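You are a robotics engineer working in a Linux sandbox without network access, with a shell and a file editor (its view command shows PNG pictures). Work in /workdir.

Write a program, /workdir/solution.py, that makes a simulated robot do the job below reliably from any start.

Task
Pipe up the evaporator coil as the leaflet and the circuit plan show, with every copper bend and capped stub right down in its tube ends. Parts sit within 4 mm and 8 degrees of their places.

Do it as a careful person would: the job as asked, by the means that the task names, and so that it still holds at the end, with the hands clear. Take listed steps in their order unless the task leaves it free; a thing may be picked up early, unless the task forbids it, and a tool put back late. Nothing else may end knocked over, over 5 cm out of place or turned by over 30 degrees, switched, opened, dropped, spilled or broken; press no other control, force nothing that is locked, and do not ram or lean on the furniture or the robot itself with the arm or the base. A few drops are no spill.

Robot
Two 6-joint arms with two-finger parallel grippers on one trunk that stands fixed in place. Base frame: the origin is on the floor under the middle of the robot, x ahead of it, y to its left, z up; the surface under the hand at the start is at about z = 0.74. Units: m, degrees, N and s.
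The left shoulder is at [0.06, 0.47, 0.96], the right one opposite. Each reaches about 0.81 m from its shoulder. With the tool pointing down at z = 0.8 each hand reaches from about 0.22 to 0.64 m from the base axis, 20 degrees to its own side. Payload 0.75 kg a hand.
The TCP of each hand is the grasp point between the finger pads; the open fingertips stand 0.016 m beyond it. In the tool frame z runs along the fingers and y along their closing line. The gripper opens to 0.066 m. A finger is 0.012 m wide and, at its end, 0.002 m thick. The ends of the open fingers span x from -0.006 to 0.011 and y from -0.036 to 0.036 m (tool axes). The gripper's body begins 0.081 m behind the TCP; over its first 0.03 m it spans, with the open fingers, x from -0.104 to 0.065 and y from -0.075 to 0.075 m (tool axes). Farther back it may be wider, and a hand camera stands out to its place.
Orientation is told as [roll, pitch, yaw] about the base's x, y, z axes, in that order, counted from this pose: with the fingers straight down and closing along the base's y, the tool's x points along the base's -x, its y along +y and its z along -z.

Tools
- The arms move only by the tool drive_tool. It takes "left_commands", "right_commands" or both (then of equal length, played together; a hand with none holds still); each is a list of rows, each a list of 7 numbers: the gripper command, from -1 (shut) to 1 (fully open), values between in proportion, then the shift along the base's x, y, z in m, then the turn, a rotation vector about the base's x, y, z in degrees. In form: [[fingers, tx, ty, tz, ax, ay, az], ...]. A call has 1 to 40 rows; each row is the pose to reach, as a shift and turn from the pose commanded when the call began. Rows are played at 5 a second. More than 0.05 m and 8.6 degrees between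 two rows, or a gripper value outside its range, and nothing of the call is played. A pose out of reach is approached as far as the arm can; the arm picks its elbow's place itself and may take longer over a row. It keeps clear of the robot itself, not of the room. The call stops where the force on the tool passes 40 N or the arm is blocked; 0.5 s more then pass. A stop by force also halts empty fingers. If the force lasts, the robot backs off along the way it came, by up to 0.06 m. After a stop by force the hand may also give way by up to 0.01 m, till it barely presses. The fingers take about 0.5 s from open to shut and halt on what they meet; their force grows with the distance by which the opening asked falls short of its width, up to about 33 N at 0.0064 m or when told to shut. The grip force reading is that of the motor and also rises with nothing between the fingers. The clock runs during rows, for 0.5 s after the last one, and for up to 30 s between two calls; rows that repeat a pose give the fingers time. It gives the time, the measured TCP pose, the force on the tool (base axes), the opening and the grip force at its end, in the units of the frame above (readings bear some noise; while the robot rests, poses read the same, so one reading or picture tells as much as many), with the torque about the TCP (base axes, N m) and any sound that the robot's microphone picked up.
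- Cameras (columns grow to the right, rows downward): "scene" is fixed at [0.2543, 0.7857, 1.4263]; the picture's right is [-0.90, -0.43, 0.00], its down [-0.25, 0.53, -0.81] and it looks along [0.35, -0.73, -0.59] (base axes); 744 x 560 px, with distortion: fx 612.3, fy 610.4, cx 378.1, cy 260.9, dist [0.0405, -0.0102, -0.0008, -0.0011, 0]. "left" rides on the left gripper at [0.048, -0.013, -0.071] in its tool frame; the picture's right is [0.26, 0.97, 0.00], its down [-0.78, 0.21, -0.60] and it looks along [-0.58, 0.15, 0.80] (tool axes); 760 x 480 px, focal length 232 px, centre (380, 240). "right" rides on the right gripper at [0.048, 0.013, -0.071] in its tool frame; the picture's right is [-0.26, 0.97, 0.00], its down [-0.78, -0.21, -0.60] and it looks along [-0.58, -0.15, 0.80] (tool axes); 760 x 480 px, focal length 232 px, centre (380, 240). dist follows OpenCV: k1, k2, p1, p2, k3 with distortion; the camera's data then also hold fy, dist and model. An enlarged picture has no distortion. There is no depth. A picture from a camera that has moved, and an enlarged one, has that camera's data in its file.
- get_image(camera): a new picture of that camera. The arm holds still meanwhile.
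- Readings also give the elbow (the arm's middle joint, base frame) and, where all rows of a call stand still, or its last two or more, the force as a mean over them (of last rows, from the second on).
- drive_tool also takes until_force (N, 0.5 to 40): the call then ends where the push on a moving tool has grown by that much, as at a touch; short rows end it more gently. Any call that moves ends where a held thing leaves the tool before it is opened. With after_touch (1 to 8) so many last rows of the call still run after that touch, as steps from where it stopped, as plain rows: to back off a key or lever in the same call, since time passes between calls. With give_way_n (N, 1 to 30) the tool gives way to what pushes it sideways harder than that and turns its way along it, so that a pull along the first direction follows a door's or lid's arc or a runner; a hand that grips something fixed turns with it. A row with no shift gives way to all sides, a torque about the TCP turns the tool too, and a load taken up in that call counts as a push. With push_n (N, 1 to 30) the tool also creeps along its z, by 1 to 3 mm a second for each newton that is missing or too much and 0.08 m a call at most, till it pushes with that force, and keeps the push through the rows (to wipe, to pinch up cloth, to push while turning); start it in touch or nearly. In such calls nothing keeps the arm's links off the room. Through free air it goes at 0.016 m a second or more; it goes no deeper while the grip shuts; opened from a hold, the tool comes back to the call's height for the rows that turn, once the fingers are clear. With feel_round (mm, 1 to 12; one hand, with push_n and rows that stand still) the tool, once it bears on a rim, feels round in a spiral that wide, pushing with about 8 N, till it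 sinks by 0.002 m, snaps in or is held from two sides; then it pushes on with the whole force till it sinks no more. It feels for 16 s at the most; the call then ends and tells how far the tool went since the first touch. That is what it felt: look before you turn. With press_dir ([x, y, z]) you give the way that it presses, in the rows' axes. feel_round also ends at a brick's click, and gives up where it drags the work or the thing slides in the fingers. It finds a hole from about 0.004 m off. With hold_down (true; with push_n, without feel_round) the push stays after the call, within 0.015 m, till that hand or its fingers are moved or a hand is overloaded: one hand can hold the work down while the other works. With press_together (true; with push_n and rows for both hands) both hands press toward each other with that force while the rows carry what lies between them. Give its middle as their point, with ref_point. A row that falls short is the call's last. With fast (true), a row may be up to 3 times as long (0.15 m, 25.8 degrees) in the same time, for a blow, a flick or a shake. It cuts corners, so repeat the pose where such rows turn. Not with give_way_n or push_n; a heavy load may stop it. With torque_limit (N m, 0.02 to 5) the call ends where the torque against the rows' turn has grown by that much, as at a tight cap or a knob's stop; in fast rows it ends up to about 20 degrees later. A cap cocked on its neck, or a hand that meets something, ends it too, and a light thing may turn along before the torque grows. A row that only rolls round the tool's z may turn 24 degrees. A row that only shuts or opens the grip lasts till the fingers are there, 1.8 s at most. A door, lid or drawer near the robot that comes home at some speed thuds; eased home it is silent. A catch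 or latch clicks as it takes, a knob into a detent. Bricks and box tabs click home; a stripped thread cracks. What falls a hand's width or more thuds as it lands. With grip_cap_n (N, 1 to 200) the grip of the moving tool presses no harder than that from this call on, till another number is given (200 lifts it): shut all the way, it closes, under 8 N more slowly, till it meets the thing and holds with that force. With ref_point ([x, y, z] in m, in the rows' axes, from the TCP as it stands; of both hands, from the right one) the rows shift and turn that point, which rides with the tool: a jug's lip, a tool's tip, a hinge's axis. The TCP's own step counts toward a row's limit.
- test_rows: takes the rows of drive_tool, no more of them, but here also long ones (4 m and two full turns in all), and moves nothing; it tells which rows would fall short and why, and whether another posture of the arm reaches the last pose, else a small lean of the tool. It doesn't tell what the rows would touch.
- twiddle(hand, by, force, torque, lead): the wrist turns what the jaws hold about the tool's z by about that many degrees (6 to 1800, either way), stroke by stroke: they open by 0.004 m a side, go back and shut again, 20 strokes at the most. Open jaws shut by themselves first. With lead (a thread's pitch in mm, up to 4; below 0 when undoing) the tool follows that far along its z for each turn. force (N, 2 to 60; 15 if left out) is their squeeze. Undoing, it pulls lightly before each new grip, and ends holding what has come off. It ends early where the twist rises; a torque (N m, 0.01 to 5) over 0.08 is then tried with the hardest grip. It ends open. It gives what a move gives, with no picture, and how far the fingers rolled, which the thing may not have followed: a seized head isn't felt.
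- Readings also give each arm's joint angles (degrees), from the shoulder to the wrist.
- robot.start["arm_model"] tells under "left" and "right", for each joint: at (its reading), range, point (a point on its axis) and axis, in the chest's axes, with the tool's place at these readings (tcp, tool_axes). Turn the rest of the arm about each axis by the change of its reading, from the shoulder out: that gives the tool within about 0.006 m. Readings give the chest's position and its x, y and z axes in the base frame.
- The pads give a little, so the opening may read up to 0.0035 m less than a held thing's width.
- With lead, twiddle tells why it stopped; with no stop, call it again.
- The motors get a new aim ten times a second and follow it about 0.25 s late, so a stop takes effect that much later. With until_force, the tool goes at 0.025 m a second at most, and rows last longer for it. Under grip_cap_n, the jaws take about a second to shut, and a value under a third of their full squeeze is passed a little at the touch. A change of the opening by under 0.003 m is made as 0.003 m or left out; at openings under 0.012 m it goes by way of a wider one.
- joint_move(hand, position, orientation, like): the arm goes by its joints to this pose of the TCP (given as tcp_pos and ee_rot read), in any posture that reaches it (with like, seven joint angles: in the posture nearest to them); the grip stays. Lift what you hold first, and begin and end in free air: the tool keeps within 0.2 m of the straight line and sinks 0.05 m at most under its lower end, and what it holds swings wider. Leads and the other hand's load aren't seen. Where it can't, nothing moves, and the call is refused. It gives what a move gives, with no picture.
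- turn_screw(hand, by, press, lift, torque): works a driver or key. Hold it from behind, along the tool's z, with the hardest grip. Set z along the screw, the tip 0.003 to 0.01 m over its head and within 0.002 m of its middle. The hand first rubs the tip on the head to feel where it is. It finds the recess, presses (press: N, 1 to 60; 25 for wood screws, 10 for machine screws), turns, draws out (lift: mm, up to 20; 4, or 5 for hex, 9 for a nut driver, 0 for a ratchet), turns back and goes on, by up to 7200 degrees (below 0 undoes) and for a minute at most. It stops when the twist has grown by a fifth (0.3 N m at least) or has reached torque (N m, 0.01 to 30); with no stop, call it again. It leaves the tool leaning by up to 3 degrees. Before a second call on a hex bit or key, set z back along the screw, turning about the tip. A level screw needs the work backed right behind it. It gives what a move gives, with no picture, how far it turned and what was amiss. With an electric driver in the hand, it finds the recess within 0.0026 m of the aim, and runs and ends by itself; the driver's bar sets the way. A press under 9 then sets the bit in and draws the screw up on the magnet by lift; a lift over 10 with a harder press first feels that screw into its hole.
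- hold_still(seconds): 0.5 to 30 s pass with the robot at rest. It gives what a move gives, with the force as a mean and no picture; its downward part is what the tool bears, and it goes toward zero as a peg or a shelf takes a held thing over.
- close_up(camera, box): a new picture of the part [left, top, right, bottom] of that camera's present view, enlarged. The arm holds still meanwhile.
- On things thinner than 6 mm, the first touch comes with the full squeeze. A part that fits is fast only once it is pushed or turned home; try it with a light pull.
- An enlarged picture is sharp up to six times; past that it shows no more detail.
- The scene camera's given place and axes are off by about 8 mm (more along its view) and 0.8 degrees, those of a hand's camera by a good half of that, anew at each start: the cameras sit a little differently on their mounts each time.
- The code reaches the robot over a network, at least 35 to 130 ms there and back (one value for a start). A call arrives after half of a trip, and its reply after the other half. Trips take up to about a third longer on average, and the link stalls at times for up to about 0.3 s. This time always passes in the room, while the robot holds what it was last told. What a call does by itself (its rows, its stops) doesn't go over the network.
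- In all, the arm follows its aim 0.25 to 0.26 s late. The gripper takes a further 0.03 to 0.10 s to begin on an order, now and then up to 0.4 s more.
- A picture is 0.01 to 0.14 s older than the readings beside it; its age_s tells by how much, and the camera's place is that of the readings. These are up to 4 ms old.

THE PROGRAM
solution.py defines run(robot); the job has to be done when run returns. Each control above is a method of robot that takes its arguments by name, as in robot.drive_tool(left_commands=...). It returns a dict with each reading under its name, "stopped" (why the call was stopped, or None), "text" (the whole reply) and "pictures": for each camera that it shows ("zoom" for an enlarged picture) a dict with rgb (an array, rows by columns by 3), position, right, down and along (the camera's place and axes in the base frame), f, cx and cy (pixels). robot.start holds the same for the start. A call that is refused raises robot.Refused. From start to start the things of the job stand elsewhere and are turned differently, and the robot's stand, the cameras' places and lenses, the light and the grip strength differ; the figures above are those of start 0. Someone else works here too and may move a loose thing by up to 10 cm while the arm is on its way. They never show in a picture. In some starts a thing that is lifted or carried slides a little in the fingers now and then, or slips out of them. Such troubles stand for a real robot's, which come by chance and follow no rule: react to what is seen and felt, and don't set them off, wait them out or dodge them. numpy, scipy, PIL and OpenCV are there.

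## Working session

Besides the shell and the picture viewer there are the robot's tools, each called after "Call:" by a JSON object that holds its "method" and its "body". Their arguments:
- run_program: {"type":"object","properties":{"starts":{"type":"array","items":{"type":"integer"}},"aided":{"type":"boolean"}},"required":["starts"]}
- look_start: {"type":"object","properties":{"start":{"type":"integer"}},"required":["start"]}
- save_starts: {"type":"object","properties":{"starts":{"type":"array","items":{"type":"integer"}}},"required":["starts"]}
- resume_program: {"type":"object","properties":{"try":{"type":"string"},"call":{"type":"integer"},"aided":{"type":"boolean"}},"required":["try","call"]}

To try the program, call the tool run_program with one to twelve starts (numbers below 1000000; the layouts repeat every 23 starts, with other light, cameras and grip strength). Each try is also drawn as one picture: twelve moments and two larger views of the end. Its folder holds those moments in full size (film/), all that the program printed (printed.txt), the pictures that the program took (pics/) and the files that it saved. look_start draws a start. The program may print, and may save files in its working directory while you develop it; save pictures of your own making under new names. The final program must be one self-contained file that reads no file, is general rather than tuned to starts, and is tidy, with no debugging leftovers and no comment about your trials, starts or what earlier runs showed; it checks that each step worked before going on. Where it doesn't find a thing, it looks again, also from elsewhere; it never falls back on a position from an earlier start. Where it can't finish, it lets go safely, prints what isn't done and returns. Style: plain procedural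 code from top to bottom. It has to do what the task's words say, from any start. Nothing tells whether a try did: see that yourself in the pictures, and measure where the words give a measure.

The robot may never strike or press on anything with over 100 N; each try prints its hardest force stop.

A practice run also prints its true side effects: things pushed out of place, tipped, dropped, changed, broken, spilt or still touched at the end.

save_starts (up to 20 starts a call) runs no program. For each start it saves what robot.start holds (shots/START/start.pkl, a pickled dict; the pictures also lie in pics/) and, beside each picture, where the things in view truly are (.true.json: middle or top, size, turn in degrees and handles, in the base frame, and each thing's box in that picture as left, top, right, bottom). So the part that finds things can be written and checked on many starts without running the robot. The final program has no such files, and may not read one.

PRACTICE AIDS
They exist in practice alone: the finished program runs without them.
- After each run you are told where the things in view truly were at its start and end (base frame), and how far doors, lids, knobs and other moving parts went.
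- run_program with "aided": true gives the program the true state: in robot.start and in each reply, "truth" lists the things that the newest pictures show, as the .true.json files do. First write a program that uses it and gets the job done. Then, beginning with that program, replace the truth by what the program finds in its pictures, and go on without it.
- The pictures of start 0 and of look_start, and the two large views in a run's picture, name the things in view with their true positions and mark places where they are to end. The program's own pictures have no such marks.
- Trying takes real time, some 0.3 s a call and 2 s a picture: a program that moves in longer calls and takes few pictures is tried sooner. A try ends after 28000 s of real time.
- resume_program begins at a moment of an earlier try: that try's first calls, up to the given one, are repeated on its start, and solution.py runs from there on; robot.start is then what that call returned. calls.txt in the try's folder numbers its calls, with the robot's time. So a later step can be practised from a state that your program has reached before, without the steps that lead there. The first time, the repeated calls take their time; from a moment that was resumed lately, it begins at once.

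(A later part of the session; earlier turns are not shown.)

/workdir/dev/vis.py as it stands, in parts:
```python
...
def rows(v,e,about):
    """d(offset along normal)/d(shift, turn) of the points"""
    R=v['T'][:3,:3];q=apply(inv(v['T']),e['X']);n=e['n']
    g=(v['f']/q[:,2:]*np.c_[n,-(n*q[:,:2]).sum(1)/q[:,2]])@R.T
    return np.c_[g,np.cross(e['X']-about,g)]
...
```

View /tmp/stops.png

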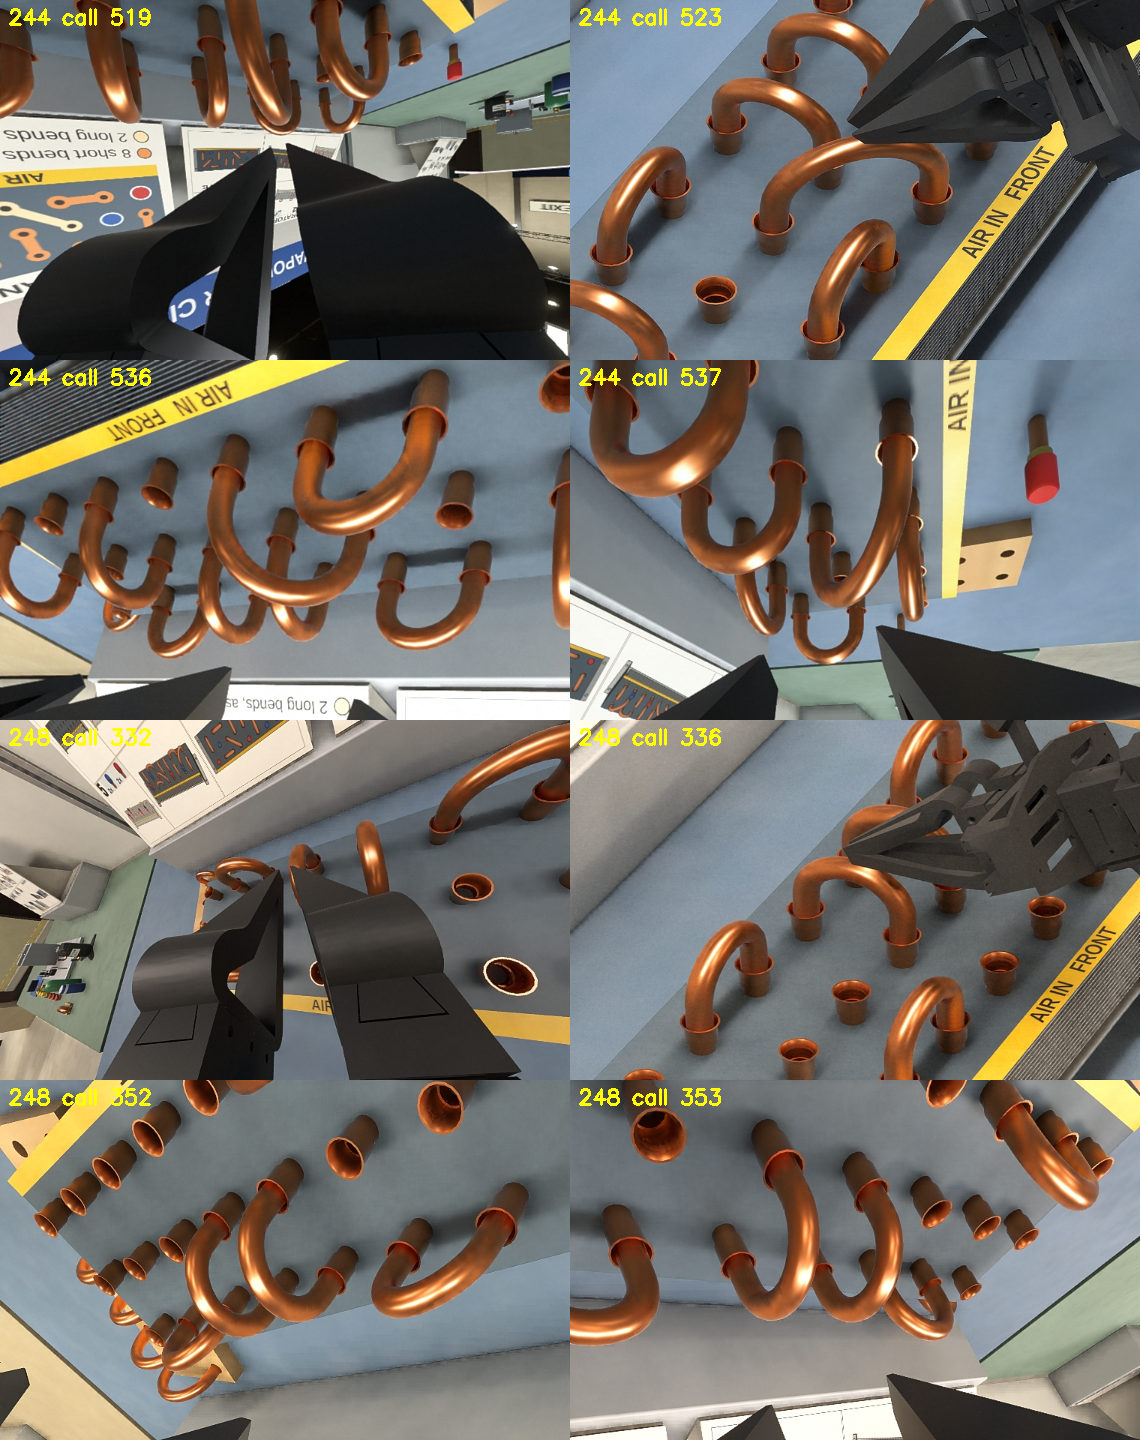

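Call:
{"method": "run_program", "body": {"starts": [250,251,252,253,254,255,256,257,258,261,262], "aided": false}}

```text
start 250: the program ran to its end; ended at 1348 s after 754 calls; force stops 0; side effects: none; picture: runs/019_start250/film.png
truly, at the start (base frame, m): short return bend middle [0.535, 0.332, 0.776], turned -85.0 degrees; short return bend middle [0.584, 0.336, 0.776], turned -85.0 degrees; short return bend middle [0.634, 0.34, 0.776], turned -85.0 degrees; short return bend middle [0.684, 0.344, 0.776], turned -85.0 degrees; short return bend middle [0.734, 0.349, 0.776], turned -85.0 degrees; red inlet stub middle [0.267, 0.271, 0.771], turned 102.0 degrees; red inlet stub middle [0.374, 0.309, 0.771], turned 90.0 degrees; short return bend middle [0.531, -0.344, 0.776], turned -85.0 degrees; short return bend middle [0.581, -0.34, 0.776], turned -85.0 degrees; short return bend middle [0.63, -0.335, 0.776], turned -85.0 degrees; long crossover bend middle [0.68, -0.33, 0.782], turned -85.0 degrees; long crossover bend middle [0.73, -0.326, 0.782], turned -85.0 degrees; blue outlet stub middle [0.479, -0.324, 0.779], turned -85.0 degrees; blue outlet stub middle [0.369, -0.309, 0.771], turned -133.0 degrees; blue buffer capacitor middle [0.47, 0.976, 0.768], turned -91.0 degrees
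truly, at the end (base frame, m): short return bend middle [0.627, 0.064, 0.881], turned -91.0 degrees; short return bend middle [0.527, 0.066, 0.881], turned -91.0 degrees; short return bend middle [0.6, -0.06, 0.881], turned 180.0 degrees; short return bend middle [0.601, -0.01, 0.881], turned 179.0 degrees; short return bend middle [0.603, 0.14, 0.881], turned 179.0 degrees; red inlet stub middle [0.525, -0.06, 0.884], turned -97.0 degrees; red inlet stub middle [0.528, 0.141, 0.884], turned -30.0 degrees; short return bend middle [0.623, -0.136, 0.882], turned -91.0 degrees; short return bend middle [0.549, -0.11, 0.881], turned 180.0 degrees; short return bend middle [0.548, -0.21, 0.881], turned 179.0 degrees; long crossover bend middle [0.551, 0.015, 0.887], turned -136.0 degrees; long crossover bend middle [0.598, -0.186, 0.887], turned -46.0 degrees; blue outlet stub middle [0.524, -0.159, 0.884], turned 175.0 degrees; blue outlet stub middle [0.577, 0.09, 0.884], turned 127.0 degrees; drilled bend block middle [0.605, -0.337, 0.75], turned -85.0 degrees

start 251: the program ran to its end; ended at 1323 s after 747 calls; force stops 0; side effects: none; picture: runs/019_start251/film.png
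truly, at the start (base frame, m): short return bend middle [0.502, 0.369, 0.776], turned -104.0 degrees; short return bend middle [0.551, 0.357, 0.776], turned -104.0 degrees; short return bend middle [0.599, 0.345, 0.776], turned -104.0 degrees; short return bend middle [0.648, 0.332, 0.776], turned -104.0 degrees; short return bend middle [0.696, 0.32, 0.776], turned -104.0 degrees; red inlet stub middle [0.465, 0.484, 0.771], turned -54.0 degrees; red inlet stub middle [0.281, 0.181, 0.771], turned 21.0 degrees; short return bend middle [0.555, -0.314, 0.776], turned -93.0 degrees; short return bend middle [0.605, -0.316, 0.776], turned -93.0 degrees; short return bend middle [0.655, -0.319, 0.776], turned -93.0 degrees; long crossover bend middle [0.705, -0.322, 0.782], turned -93.0 degrees; long crossover bend middle [0.755, -0.324, 0.782], turned -93.0 degrees; blue outlet stub middle [0.409, -0.237, 0.771], turned -103.0 degrees; blue outlet stub middle [0.5, -0.371, 0.771], turned -171.0 degrees; drilled bend block middle [0.575, 0.351, 0.75], turned -104.0 degrees
truly, at the end (base frame, m): short return bend middle [0.613, 0.119, 0.882], turned -88.0 degrees; short return bend middle [0.513, 0.115, 0.881], turned -88.0 degrees; short return bend middle [0.594, -0.007, 0.881], turned -177.0 degrees; short return bend middle [0.592, 0.044, 0.881], turned -177.0 degrees; red inlet stub middle [0.511, 0.19, 0.884], turned 165.0 degrees; red inlet stub middle [0.52, -0.01, 0.884], turned -79.0 degrees; short return bend middle [0.622, -0.081, 0.882], turned -88.0 degrees; short return bend middle [0.546, -0.059, 0.881], turned -178.0 degrees; short return bend middle [0.551, -0.158, 0.881], turned -177.0 degrees; long crossover bend middle [0.54, 0.067, 0.887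], turned -132.0 degrees; long crossover bend middle [0.599, -0.132, 0.887], turned -42.0 degrees; blue outlet stub middle [0.563, 0.142, 0.884], turned -161.0 degrees; blue outlet stub middle [0.525, -0.109, 0.884], turned -71.0 degrees; drilled bend block middle [0.576, 0.351, 0.75], turned -104.0 degrees

start 252: the program ran to its end; ended at 1271 s after 719 calls; force stops 0; side effects: none; picture: runs/019_start252/film.png
truly, at the start (base frame, m): short return bend middle [0.503, 0.331, 0.776], turned -78.0 degrees; short return bend middle [0.552, 0.342, 0.776], turned -78.0 degrees; short return bend middle [0.601, 0.352, 0.776], turned -78.0 degrees; short return bend middle [0.65, 0.362, 0.776], turned -78.0 degrees; short return bend middle [0.699, 0.373, 0.776], turned -78.0 degrees; red inlet stub middle [0.337, 0.215, 0.771], turned -37.0 degrees; red inlet stub middle [0.378, 0.115, 0.771], turned 97.0 degrees; short return bend middle [0.596, -0.352, 0.776], turned -73.0 degrees; short return bend middle [0.644, -0.337, 0.776], turned -73.0 degrees; short return bend middle [0.692, -0.323, 0.776], turned -73.0 degrees; long crossover bend middle [0.739, -0.308, 0.782], turned -73.0 degrees; long crossover bend middle [0.787, -0.293, 0.782], turned -73.0 degrees; blue outlet stub middle [0.43, -0.206, 0.771], turned 81.0 degrees; blue outlet stub middle [0.476, -0.325, 0.771], turned -122.0 degrees; drilled bend block middle [0.576, 0.347, 0.75], turned -78.0 degrees
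truly, at the end (base frame, m): short return bend middle [0.645, 0.09, 0.881], turned -85.0 degrees; short return bend middle [0.545, 0.08, 0.881], turned -84.0 degrees; short return bend middle [0.633, -0.037, 0.881], turned -174.0 degrees; short return bend middle [0.628, 0.013, 0.881], turned -174.0 degrees; short return bend middle [0.613, 0.162, 0.881], turned 6.0 degrees; red inlet stub middle [0.538, 0.154, 0.884], turned -157.0 degrees; red inlet stub middle [0.559, -0.044, 0.884], turned 97.0 degrees; short return bend middle [0.665, -0.109, 0.882], turned -84.0 degrees; short return bend middle [0.588, -0.092, 0.881], turned 6.0 degrees; short return bend middle [0.598, -0.191, 0.881], turned 6.0 degrees; long crossover bend middle [0.575, 0.033, 0.887], turned -129.0 degrees; long crossover bend middle [0.645, -0.161, 0.887], turned -39.0 degrees; blue outlet stub middle [0.594, 0.11, 0.884], turned -118.0 degrees; blue outlet stub middle [0.568, -0.144, 0.884], turned 25.0 degrees; drilled bend block middle [0.577, 0.346, 0.75], turned -78.0 degrees

start 253: the program ran to its end; ended at 1153 s after 689 calls; force stops 0; side effects: none; picture: runs/019_start253/film.png
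truly, at the start (base frame, m): short return bend middle [0.483, 0.272, 0.776], turned -84.0 degrees; short return bend middle [0.533, 0.277, 0.776], turned -84.0 degrees; short return bend middle [0.583, 0.282, 0.776], turned -84.0 degrees; short return bend middle [0.633, 0.287, 0.776], turned -84.0 degrees; short return bend middle [0.682, 0.293, 0.776], turned -84.0 degrees; red inlet stub middle [0.364, 0.354, 0.771], turned 62.0 degrees; red inlet stub middle [0.324, 0.131, 0.771], turned -39.0 degrees; short return bend middle [0.462, -0.356, 0.776], turned -90.0 degrees; short return bend middle [0.512, -0.356, 0.776], turned -90.0 degrees; short return bend middle [0.562, -0.356, 0.776], turned -90.0 degrees; long crossover bend middle [0.612, -0.356, 0.782], turned -90.0 degrees; long crossover bend middle [0.662, -0.357, 0.782], turned -90.0 degrees; blue outlet stub middle [0.333, -0.183, 0.771], turned 46.0 degrees; blue outlet stub middle [0.481, -0.45, 0.771], turned -138.0 degrees; drilled bend block middle [0.558, 0.28, 0.75], turned -84.0 degrees; drilled bend block middle [0.537, -0.356, 0.75], turned -90.0 degrees
truly, at the end (base frame, m): short return bend middle [0.607, 0.071, 0.881], turned -91.0 degrees; short return bend middle [0.505, 0.073, 0.882], turned -91.0 degrees; short return bend middle [0.579, -0.053, 0.881], turned -2.0 degrees; short return bend middle [0.58, -0.003, 0.881], turned -1.0 degrees; short return bend middle [0.583, 0.147, 0.881], turned -2.0 degrees; red inlet stub middle [0.508, 0.149, 0.884], turned -97.0 degrees; red inlet stub middle [0.505, -0.051, 0.884], turned -99.0 degrees; short return bend middle [0.602, -0.129, 0.882], turned 89.0 degrees; short return bend middle [0.529, -0.103, 0.881], turned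 179.0 degrees; short return bend middle [0.527, -0.202, 0.881], turned -1.0 degrees; long crossover bend middle [0.531, 0.023, 0.887], turned -136.0 degrees; long crossover bend middle [0.576, -0.179, 0.887], turned -46.0 degrees; blue outlet stub middle [0.557, 0.097, 0.884], turned 46.0 degrees; blue outlet stub middle [0.503, -0.151, 0.884], turned 82.0 degrees; drilled bend block middle [0.537, -0.356, 0.75], turned -90.0 degrees; drilled bend block middle [0.557, 0.279, 0.75], turned -84.0 degrees

start 254: the program ran to its end; ended at 1354 s after 804 calls; force stops 0; side effects: none; picture: runs/019_start254/film.png
truly, at the start (base frame, m): short return bend middle [0.551, 0.235, 0.776], turned -86.0 degrees; short return bend middle [0.601, 0.239, 0.776], turned -86.0 degrees; short return bend middle [0.651, 0.243, 0.776], turned -86.0 degrees; short return bend middle [0.7, 0.246, 0.776], turned -86.0 degrees; short return bend middle [0.75, 0.25, 0.776], turned -86.0 degrees; red inlet stub middle [0.381, 0.327, 0.771], turned -135.0 degrees; red inlet stub middle [0.324, 0.073, 0.771], turned 68.0 degrees; short return bend middle [0.492, -0.42, 0.776], turned -107.0 degrees; short return bend middle [0.54, -0.434, 0.776], turned -107.0 degrees; short return bend middle [0.588, -0.448, 0.776], turned -107.0 degrees; long crossover bend middle [0.636, -0.463, 0.782], turned -107.0 degrees; long crossover bend middle [0.683, -0.477, 0.782], turned -107.0 degrees; blue outlet stub middle [0.361, -0.195, 0.771], turned -95.0 degrees; blue outlet stub middle [0.418, -0.395, 0.771], turned -148.0 degrees; spun copper drier middle [0.408, 1.017, 0.754], turned -91.0 degrees; drier rest middle [0.411, 1.017, 0.744], turned -91.0 degrees
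truly, at the end (base frame, m): short return bend middle [0.645, 0.024, 0.881], turned -91.0 degrees; short return bend middle [0.544, 0.025, 0.882], turned -91.0 degrees; short return bend middle [0.619, -0.1, 0.881], turned -180.0 degrees; short return bend middle [0.62, -0.05, 0.881], turned -180.0 degrees; short return bend middle [0.621, 0.099, 0.881], turned 179.0 degrees; red inlet stub middle [0.547, 0.101, 0.884], turned 105.0 degrees; red inlet stub middle [0.544, -0.099, 0.884], turned 68.0 degrees; short return bend middle [0.643, -0.176, 0.881], turned 89.0 degrees; short return bend middle [0.569, -0.15, 0.881], turned 0.0 degrees; short return bend middle [0.568, -0.25, 0.881], turned 179.0 degrees; long crossover bend middle [0.57, -0.025, 0.887], turned -135.0 degrees; long crossover bend middle [0.617, -0.226, 0.887], turned -46.0 degrees; blue outlet stub middle [0.596, 0.05, 0.884], turned -75.0 degrees; blue outlet stub middle [0.544, -0.2, 0.884], turned 32.0 degrees; drilled bend block middle [0.564, -0.441, 0.75], turned -107.0 degrees
Setback: the right arm was stopped: stopped in row 5 (right hand): the held thing left the tool; the commanded pose is now the measured one.

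start 255: the program ran to its end; ended at 1314 s after 780 calls; force stops 0; side effects: none; picture: runs/019_start255/film.png
truly, at the start (base frame, m): short return bend middle [0.552, 0.376, 0.776], turned -99.0 degrees; short return bend middle [0.601, 0.368, 0.776], turned -99.0 degrees; short return bend middle [0.651, 0.36, 0.776], turned -99.0 degrees; short return bend middle [0.7, 0.352, 0.776], turned -99.0 degrees; short return bend middle [0.749, 0.344, 0.776], turned -99.0 degrees; red inlet stub middle [0.38, 0.456, 0.771], turned -90.0 degrees; red inlet stub middle [0.385, 0.388, 0.771], turned -155.0 degrees; short return bend middle [0.532, -0.298, 0.776], turned -88.0 degrees; short return bend middle [0.582, -0.296, 0.776], turned -88.0 degrees; short return bend middle [0.632, -0.294, 0.776], turned -88.0 degrees; long crossover bend middle [0.682, -0.292, 0.782], turned -88.0 degrees; long crossover bend middle [0.732, -0.29, 0.782], turned -88.0 degrees; blue outlet stub middle [0.347, -0.153, 0.771], turned -138.0 degrees; blue outlet stub middle [0.336, -0.322, 0.771], turned 156.0 degrees; drilled bend block middle [0.626, 0.364, 0.75], turned -99.0 degrees; drilled bend block middle [0.607, -0.295, 0.75], turned -88.0 degrees
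truly, at the end (base frame, m): short return bend middle [0.625, 0.159, 0.881], turned -92.0 degrees; short return bend middle [0.524, 0.162, 0.881], turned -92.0 degrees; short return bend middle [0.596, 0.036, 0.882], turned 178.0 degrees; short return bend middle [0.598, 0.086, 0.882], turned 178.0 degrees; short return bend middle [0.603, 0.235, 0.881], turned 178.0 degrees; red inlet stub middle [0.528, 0.238, 0.884], turned 109.0 degrees; red inlet stub middle [0.522, 0.037, 0.884], turned -31.0 degrees; short return bend middle [0.618, -0.041, 0.881], turned -92.0 degrees; short return bend middle [0.544, -0.013, 0.881], turned -2.0 degrees; short return bend middle [0.541, -0.113, 0.881], turned -3.0 degrees; long crossover bend middle [0.548, 0.111, 0.887], turned -137.0 degrees; long crossover bend middle [0.591, -0.09, 0.887], turned -47.0 degrees; blue outlet stub middle [0.576, 0.186, 0.884], turned -35.0 degrees; blue outlet stub middle [0.517, -0.063, 0.884], turned -10.0 degrees
Setback: the part has slid too far in the fingers.

start 256: the program ran to its end; ended at 1339 s after 768 calls; force stops 0; side effects: none; picture: runs/019_start256/film.png
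truly, at the start (base frame, m): short return bend middle [0.547, 0.309, 0.776], turned -109.0 degrees; short return bend middle [0.594, 0.293, 0.776], turned -109.0 degrees; short return bend middle [0.642, 0.277, 0.776], turned -109.0 degrees; short return bend middle [0.689, 0.261, 0.776], turned -109.0 degrees; short return bend middle [0.737, 0.245, 0.776], turned -109.0 degrees; red inlet stub middle [0.266, 0.203, 0.771], turned 59.0 degrees; red inlet stub middle [0.413, 0.215, 0.771], turned -68.0 degrees; short return bend middle [0.496, -0.398, 0.776], turned -88.0 degrees; short return bend middle [0.546, -0.396, 0.776], turned -88.0 degrees; short return bend middle [0.596, -0.394, 0.776], turned -88.0 degrees; long crossover bend middle [0.646, -0.392, 0.782], turned -88.0 degrees; long crossover bend middle [0.696, -0.39, 0.782], turned -88.0 degrees; blue outlet stub middle [0.267, -0.331, 0.771], turned 88.0 degrees; drilled bend block middle [0.618, 0.285, 0.75], turned -109.0 degrees
truly, at the end (base frame, m): short return bend middle [0.613, 0.032, 0.882], turned -96.0 degrees; short return bend middle [0.513, 0.041, 0.882], turned -95.0 degrees; short return bend middle [0.578, -0.091, 0.881], turned 174.0 degrees; short return bend middle [0.582, -0.04, 0.881], turned 176.0 degrees; short return bend middle [0.596, 0.109, 0.881], turned 175.0 degrees; red inlet stub middle [0.503, -0.083, 0.884], turned 176.0 degrees; red inlet stub middle [0.521, 0.115, 0.884], turned -150.0 degrees; short return bend middle [0.596, -0.167, 0.881], turned 85.0 degrees; short return bend middle [0.523, -0.135, 0.881], turned 174.0 degrees; short return bend middle [0.514, -0.236, 0.882], turned -5.0 degrees; long crossover bend middle [0.535, -0.011, 0.887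], turned -140.0 degrees; long crossover bend middle [0.566, -0.215, 0.887], turned -50.0 degrees; blue outlet stub middle [0.566, 0.061, 0.884], turned 53.0 degrees; blue outlet stub middle [0.494, -0.183, 0.884], turned -152.0 degrees; drilled bend block middle [0.571, -0.395, 0.75], turned -88.0 degrees
Setback: the part has slid too far in the fingers.

start 257: the program ran to its end; ended at 1200 s after 716 calls; force stops 0; side effects: none; picture: runs/019_start257/film.png
truly, at the start (base frame, m): short return bend middle [0.549, 0.365, 0.776], turned -94.0 degrees; short return bend middle [0.599, 0.362, 0.776], turned -94.0 degrees; short return bend middle [0.649, 0.358, 0.776], turned -94.0 degrees; short return bend middle [0.698, 0.354, 0.776], turned -94.0 degrees; short return bend middle [0.748, 0.351, 0.776], turned -94.0 degrees; red inlet stub middle [0.334, 0.396, 0.771], turned -64.0 degrees; red inlet stub middle [0.403, 0.23, 0.771], turned -179.0 degrees; short return bend middle [0.458, -0.269, 0.776], turned -92.0 degrees; short return bend middle [0.508, -0.271, 0.776], turned -92.0 degrees; short return bend middle [0.558, -0.273, 0.776], turned -92.0 degrees; long crossover bend middle [0.608, -0.274, 0.782], turned -92.0 degrees; long crossover bend middle [0.658, -0.276, 0.782], turned -92.0 degrees; blue outlet stub middle [0.412, -0.17, 0.771], turned -5.0 degrees; blue outlet stub middle [0.318, -0.325, 0.771], turned -93.0 degrees
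truly, at the end (base frame, m): short return bend middle [0.615, 0.148, 0.881], turned -94.0 degrees; short return bend middle [0.516, 0.155, 0.881], turned -93.0 degrees; short return bend middle [0.583, 0.026, 0.882], turned 176.0 degrees; short return bend middle [0.586, 0.076, 0.882], turned 177.0 degrees; short return bend middle [0.596, 0.225, 0.881], turned 177.0 degrees; red inlet stub middle [0.522, 0.23, 0.884], turned 136.0 degrees; red inlet stub middle [0.508, 0.03, 0.884], turned 82.0 degrees; short return bend middle [0.603, -0.051, 0.881], turned -94.0 degrees; short return bend middle [0.529, -0.021, 0.881], turned 176.0 degrees; short return bend middle [0.522, -0.122, 0.881], turned 177.0 degrees; long crossover bend middle [0.537, 0.103, 0.887], turned -139.0 degrees; long crossover bend middle [0.574, -0.1, 0.887], turned -49.0 degrees; blue outlet stub middle [0.568, 0.178, 0.884], turned -5.0 degrees; blue outlet stub middle [0.502, -0.07, 0.884], turned 88.0 degrees; drilled bend block middle [0.532, -0.272, 0.75], turned -92.0 degrees

start 258: the program ran to its end; ended at 1363 s after 803 calls; force stops 0; side effects: none; picture: runs/019_start258/film.png
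truly, at the start (base frame, m): short return bend middle [0.469, 0.444, 0.776], turned -63.0 degrees; short return bend middle [0.513, 0.468, 0.776], turned -63.0 degrees; short return bend middle [0.558, 0.491, 0.776], turned -63.0 degrees; short return bend middle [0.602, 0.514, 0.776], turned -63.0 degrees; short return bend middle [0.646, 0.537, 0.776], turned -63.0 degrees; red inlet stub middle [0.335, 0.313, 0.771], turned -74.0 degrees; red inlet stub middle [0.301, 0.381, 0.771], turned 142.0 degrees; short return bend middle [0.497, -0.198, 0.776], turned -80.0 degrees; short return bend middle [0.547, -0.19, 0.776], turned -80.0 degrees; short return bend middle [0.596, -0.181, 0.776], turned -80.0 degrees; long crossover bend middle [0.645, -0.173, 0.782], turned -80.0 degrees; long crossover bend middle [0.694, -0.164, 0.782], turned -80.0 degrees; blue outlet stub middle [0.417, -0.201, 0.771], turned -90.0 degrees; blue outlet stub middle [0.543, -0.327, 0.771], turned -74.0 degrees; drilled bend block middle [0.536, 0.479, 0.75], turned -63.0 degrees; coil leaflet middle [0.824, 0.389, 0.983], turned -83.0 degrees
truly, at the end (base frame, m): short return bend middle [0.579, 0.23, 0.881], turned 97.0 degrees; short return bend middle [0.48, 0.217, 0.881], turned -83.0 degrees; short return bend middle [0.571, 0.103, 0.881], turned 7.0 degrees; short return bend middle [0.564, 0.153, 0.881], turned 7.0 degrees; short return bend middle [0.545, 0.302, 0.881], turned 7.0 degrees; red inlet stub middle [0.496, 0.093, 0.884], turned 106.0 degrees; red inlet stub middle [0.47, 0.292, 0.884], turned 177.0 degrees; short return bend middle [0.606, 0.032, 0.881], turned -83.0 degrees; short return bend middle [0.528, 0.047, 0.881], turned -173.0 degrees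; short return bend middle [0.54, -0.052, 0.882], turned -172.0 degrees; long crossover bend middle [0.512, 0.171, 0.887], turned 52.0 degrees; long crossover bend middle [0.586, -0.022, 0.887], turned -38.0 degrees; blue outlet stub middle [0.526, 0.249, 0.884], turned -134.0 degrees; blue outlet stub middle [0.509, -0.005, 0.884], turned -96.0 degrees; drilled bend block middle [0.536, 0.479, 0.75], turned -63.0 degrees
Setback: the right arm was stopped: stopped in row 5 (right hand): the held thing left the tool; the commanded pose is now the measured one.

start 261: the program ran to its end; ended at 1247 s after 736 calls; force stops 0; side effects: none; picture: runs/019_start261/film.png
truly, at the start (base frame, m): short return bend middle [0.562, 0.239, 0.776], turned -97.0 degrees; short return bend middle [0.611, 0.233, 0.776], turned -97.0 degrees; short return bend middle [0.661, 0.227, 0.776], turned -97.0 degrees; short return bend middle [0.71, 0.22, 0.776], turned -97.0 degrees; short return bend middle [0.76, 0.214, 0.776], turned -97.0 degrees; red inlet stub middle [0.502, 0.336, 0.771], turned 108.0 degrees; red inlet stub middle [0.481, 0.068, 0.771], turned 9.0 degrees; short return bend middle [0.497, -0.377, 0.776], turned -96.0 degrees; short return bend middle [0.547, -0.382, 0.776], turned -96.0 degrees; short return bend middle [0.597, -0.387, 0.776], turned -96.0 degrees; long crossover bend middle [0.646, -0.392, 0.782], turned -96.0 degrees; long crossover bend middle [0.696, -0.398, 0.782], turned -96.0 degrees; blue outlet stub middle [0.245, -0.329, 0.771], turned -7.0 degrees; blue outlet stub middle [0.33, -0.321, 0.771], turned -126.0 degrees; drilled bend block middle [0.572, -0.385, 0.75], turned -96.0 degrees; spun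 copper drier middle [0.465, 1.016, 0.754], turned -94.0 degrees
truly, at the end (base frame, m): short return bend middle [0.635, 0.009, 0.881], turned -95.0 degrees; short return bend middle [0.535, 0.017, 0.881], turned -95.0 degrees; short return bend middle [0.601, -0.113, 0.881], turned 175.0 degrees; short return bend middle [0.604, -0.064, 0.881], turned 176.0 degrees; short return bend middle [0.616, 0.087, 0.882], turned 175.0 degrees; red inlet stub middle [0.541, 0.092, 0.884], turned -173.0 degrees; red inlet stub middle [0.526, -0.107, 0.884], turned -30.0 degrees; short return bend middle [0.619, -0.19, 0.881], turned -94.0 degrees; short return bend middle [0.547, -0.159, 0.881], turned 175.0 degrees; short return bend middle [0.539, -0.259, 0.881], turned 175.0 degrees; long crossover bend middle [0.556, -0.035, 0.887], turned -139.0 degrees; long crossover bend middle [0.59, -0.238, 0.887], turned -50.0 degrees; blue outlet stub middle [0.518, -0.207, 0.885], turned 93.0 degrees; blue outlet stub middle [0.587, 0.038, 0.884], turned 11.0 degrees; drilled bend block middle [0.572, -0.385, 0.75], turned -96.0 degrees

start 262: the program ran to its end; ended at 1355 s after 827 calls; force stops 0; side effects: none; picture: runs/019_start262/film.png
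truly, at the start (base frame, m): short return bend middle [0.569, 0.221, 0.776], turned -85.0 degrees; short return bend middle [0.619, 0.225, 0.776], turned -85.0 degrees; short return bend middle [0.669, 0.23, 0.776], turned -85.0 degrees; short return bend middle [0.718, 0.235, 0.776], turned -85.0 degrees; short return bend middle [0.768, 0.24, 0.776], turned -85.0 degrees; red inlet stub middle [0.432, 0.353, 0.771], turned -126.0 degrees; red inlet stub middle [0.445, 0.27, 0.771], turned -154.0 degrees; short return bend middle [0.487, -0.432, 0.776], turned -94.0 degrees; short return bend middle [0.537, -0.435, 0.776], turned -94.0 degrees; short return bend middle [0.587, -0.438, 0.776], turned -94.0 degrees; long crossover bend middle [0.636, -0.441, 0.782], turned -94.0 degrees; long crossover bend middle [0.686, -0.445, 0.782], turned -94.0 degrees; blue outlet stub middle [0.286, -0.383, 0.771], turned -25.0 degrees; blue outlet stub middle [0.233, -0.411, 0.771], turned -76.0 degrees; drilled bend block middle [0.562, -0.437, 0.75], turned -94.0 degrees; blue buffer capacitor middle [0.597, 0.928, 0.768], turned -99.0 degrees
truly, at the end (base frame, m): short return bend middle [0.629, 0.003, 0.881], turned -98.0 degrees; short return bend middle [0.53, 0.018, 0.881], turned -98.0 degrees; short return bend middle [0.585, -0.117, 0.881], turned 171.0 degrees; short return bend middle [0.593, -0.068, 0.881], turned 171.0 degrees; short return bend middle [0.615, 0.08, 0.882], turned 172.0 degrees; red inlet stub middle [0.541, 0.092, 0.884], turned 114.0 degrees; red inlet stub middle [0.511, -0.106, 0.884], turned 106.0 degrees; short return bend middle [0.598, -0.195, 0.881], turned 81.0 degrees; short return bend middle [0.528, -0.159, 0.881],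 turned -9.0 degrees; short return bend middle [0.513, -0.258, 0.881], turned -9.0 degrees; long crossover bend middle [0.546, -0.035, 0.887], turned -144.0 degrees; long crossover bend middle [0.566, -0.241, 0.887], turned -54.0 degrees; blue outlet stub middle [0.583, 0.035, 0.884], turned -124.0 degrees; blue outlet stub middle [0.496, -0.205, 0.884], turned 43.0 degrees; drilled bend block middle [0.561, -0.437, 0.75], turned -94.0 degrees
```

```bash
cd /workdir; md5sum solution.py runs/019_start250/solution.py; cat runs/01[89]_*/printed.txt | cut -c1-60 | sort | uniq -c; python3 - <<'E'
import glob,cv2,numpy as np,os
def pics(s): return sorted(glob.glob(f'runs/019_start{s}/pics/*.png'),key=lambda f:int(os.path.basename(f).split('_')[0]))
def im(f,t):
    a=cv2.resize(cv2.imread(f),(570,360));cv2.putText(a,t,(8,24),0,0.7,(0,255,255),2);return a
F=pics(251);rows=[np.hstack([im(F[-4],'251 end'),im(F[-2],'251 end')])]
for s in (254,258):
    F=pics(s);C=[l.split() for l in open(f'runs/019_start{s}/calls.txt')]
    c=[int(x[0]) for x in C if x[3]=='hold_still'][0]
    P=[int(x[0]) for x in C if x[3] in('get_image','close_up')]
    F=F[len(F)-len(P):];k=sum(p<c for p in P)
    rows.append(np.hstack([im(F[k-1],f'{s} before stop'),im(F[k+2],f'{s} after stop')]))
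cv2.imwrite('/tmp/last.png',np.vstack(rows))
E
python3 dev/verify.py <<'E'
250:s 627 64 881 -91;s 527 66 881 -91;s 600 -60 881 180;s 601 -10 881 179;s 603 140 881 179;r 525 -60 884;r 528 141 884;s 623 -136 882 -91;s 549 -110 881 180;s 548 -210 881 179;l 551 15 887 -136;l 598 -186 887 -46;b 524 -159 884;b 577 90 884
251:s 613 119 882 -88;s 513 115 881 -88;s 594 -7 881 -177;s 592 44 881 -177;r 511 190 884;r 520 -10 884;s 622 -81 882 -88;s 546 -59 881 -178;s 551 -158 881 -177;l 540 67 887 -132;l 599 -132 887 -42;b 563 142 884;b 525 -109 884
252:s 645 90 881 -85;s 545 80 881 -84;s 633 -37 881 -174;s 628 13 881 -174;s 613 162 881 6;r 538 154 884;r 559 -44 884;s 665 -109 882 -84;s 588 -92 881 6;s 598 -191 881 6;l 575 33 887 -129;l 645 -161 887 -39;b 594 110 884;b 568 -144 884
253:s 607 71 881 -91;s 505 73 882 -91;s 579 -53 881 -2;s 580 -3 881 -1;s 583 147 881 -2;r 508 149 884;r 505 -51 884;s 602 -129 882 89;s 529 -103 881 179;s 527 -202 881 -1;l 531 23 887 -136;l 576 -179 887 -46;b 557 97 884;b 503 -151 884
254:s 645 24 881 -91;s 544 25 882 -91;s 619 -100 881 -180;s 620 -50 881 -180;s 621 99 881 179;r 547 101 884;r 544 -99 884;s 643 -176 881 89;s 569 -150 881 0;s 568 -250 881 179;l 570 -25 887 -135;l 617 -226 887 -46;b 596 50 884;b 544 -200 884
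255:s 625 159 881 -92;s 524 162 881 -92;s 596 36 882 178;s 598 86 882 178;s 603 235 881 178;r 528 238 884;r 522 37 884;s 618 -41 881 -92;s 544 -13 881 -2;s 541 -113 881 -3;l 548 111 887 -137;l 591 -90 887 -47;b 576 186 884;b 517 -63 884
256:s 613 32 882 -96;s 513 41 882 -95;s 578 -91 881 174;s 582 -40 881 176;s 596 109 881 175;r 503 -83 884;r 521 115 884;s 596 -167 881 85;s 523 -135 881 174;s 514 -236 882 -5;l 535 -11 887 -140;l 566 -215 887 -50;b 566 61 884;b 494 -183 884
257:s 615 148 881 -94;s 516 155 881 -93;s 583 26 882 176;s 586 76 882 177;s 596 225 881 177;r 522 230 884;r 508 30 884;s 603 -51 881 -94;s 529 -21 881 176;s 522 -122 881 177;l 537 103 887 -139;l 574 -100 887 -49;b 568 178 884;b 502 -70 884
258:s 579 230 881 97;s 480 217 881 -83;s 571 103 881 7;s 564 153 881 7;s 545 302 881 7;r 496 93 884;r 470 292 884;s 606 32 881 -83;s 528 47 881 -173;s 540 -52 882 -172;l 512 171 887 52;l 586 -22 887 -38;b 526 249 884;b 509 -5 884
261:s 635 9 881 -95;s 535 17 881 -95;s 601 -113 881 175;s 604 -64 881 176;s 616 87 882 175;r 541 92 884;r 526 -107 884;s 619 -190 881 -94;s 547 -159 881 175;s 539 -259 881 175;l 556 -35 887 -139;l 590 -238 887 -50;b 518 -207 885;b 587 38 884
262:s 629 3 881 -98;s 530 18 881 -98;s 585 -117 881 171;s 593 -68 881 171;s 615 80 882 172;r 541 92 884;r 511 -106 884;s 598 -195 881 81;s 528 -159 881 -9;s 513 -258 881 -9;l 546 -35 887 -144;l 566 -241 887 -54;b 583 35 884;b 496 -205 884
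E
```

```text
974bf7854bdc999a8065b4eda7d476c4  solution.py
974bf7854bdc999a8065b4eda7d476c4  runs/019_start250/solution.py
      4 Setback: the part has slid too far in the fingers.
      2 Setback: the part isn't right down yet.
      1 Setback: the right arm was stopped: stopped in row 1 (right 
      1 Setback: the right arm was stopped: stopped in row 4 (right 
      2 Setback: the right arm was stopped: stopped in row 5 (right 
250 listed 14 places 14 unlisted steps [] | sideways 0.9 mm, high 0.8 mm, yaw 0.8 deg
251 listed 13 places 13 unlisted steps [6] | sideways 1.6 mm, high 0.8 mm, yaw 0.5 deg
252 listed 14 places 14 unlisted steps [] | sideways 1.0 mm, high 0.8 mm, yaw 0.7 deg
253 listed 14 places 14 unlisted steps [] | sideways 1.6 mm, high 0.8 mm, yaw 0.9 deg
254 listed 14 places 14 unlisted steps [] | sideways 1.5 mm, high 0.8 mm, yaw 0.6 deg
255 listed 14 places 14 unlisted steps [] | sideways 1.3 mm, high 0.8 mm, yaw 1.1 deg
256 listed 14 places 14 unlisted steps [] | sideways 1.0 mm, high 0.8 mm, yaw 1.1 deg
257 listed 14 places 14 unlisted steps [] | sideways 1.4 mm, high 0.8 mm, yaw 0.8 deg
258 listed 14 places 14 unlisted steps [] | sideways 1.3 mm, high 0.8 mm, yaw 0.6 deg
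261 listed 14 places 14 unlisted steps [] | sideways 0.9 mm, high 1.0 mm, yaw 0.6 deg
262 listed 14 places 14 unlisted steps [] | sideways 1.0 mm, high 0.8 mm, yaw 0.7 deg
```

View /tmp/last.png

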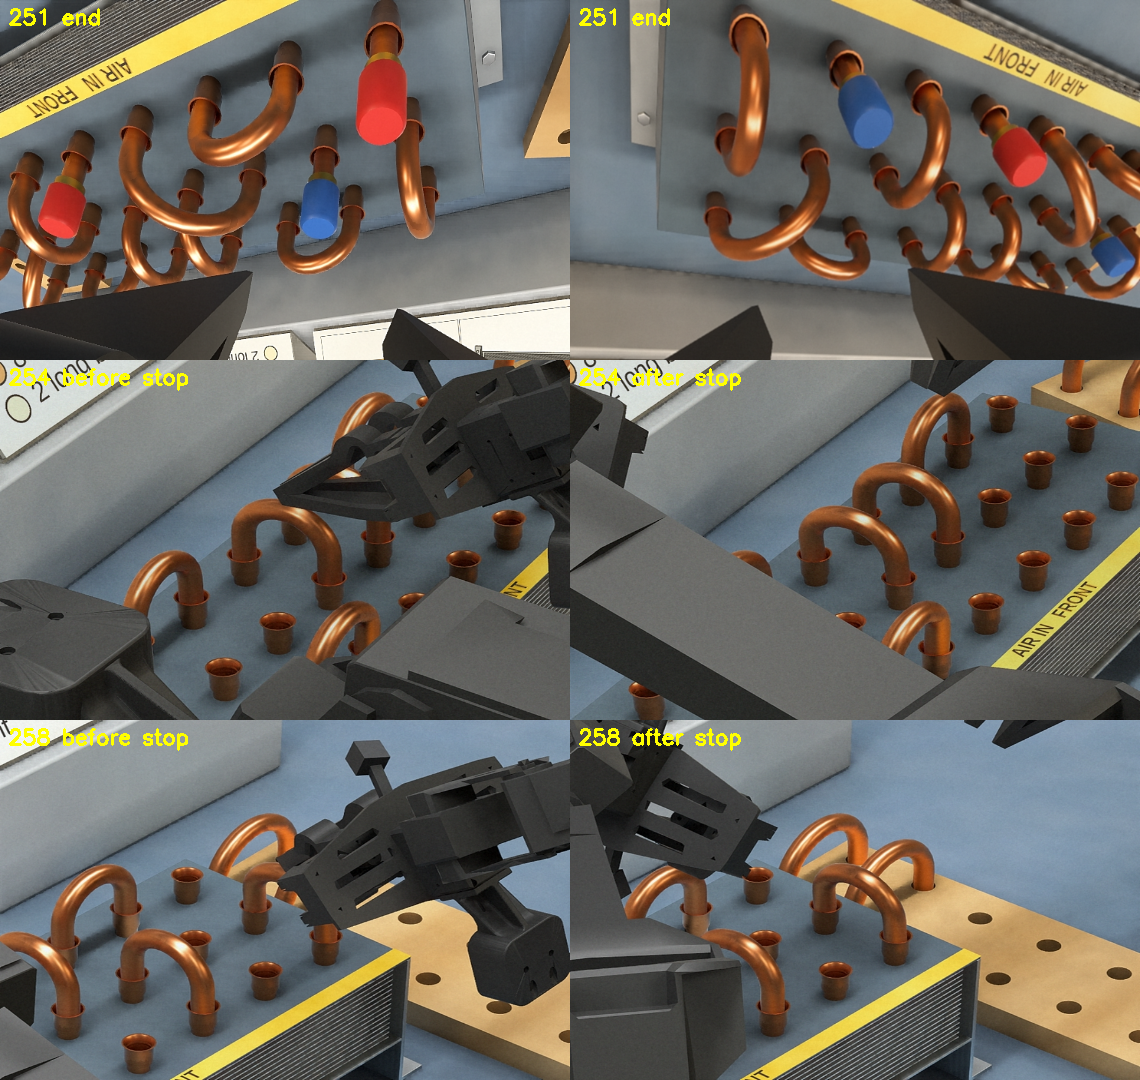

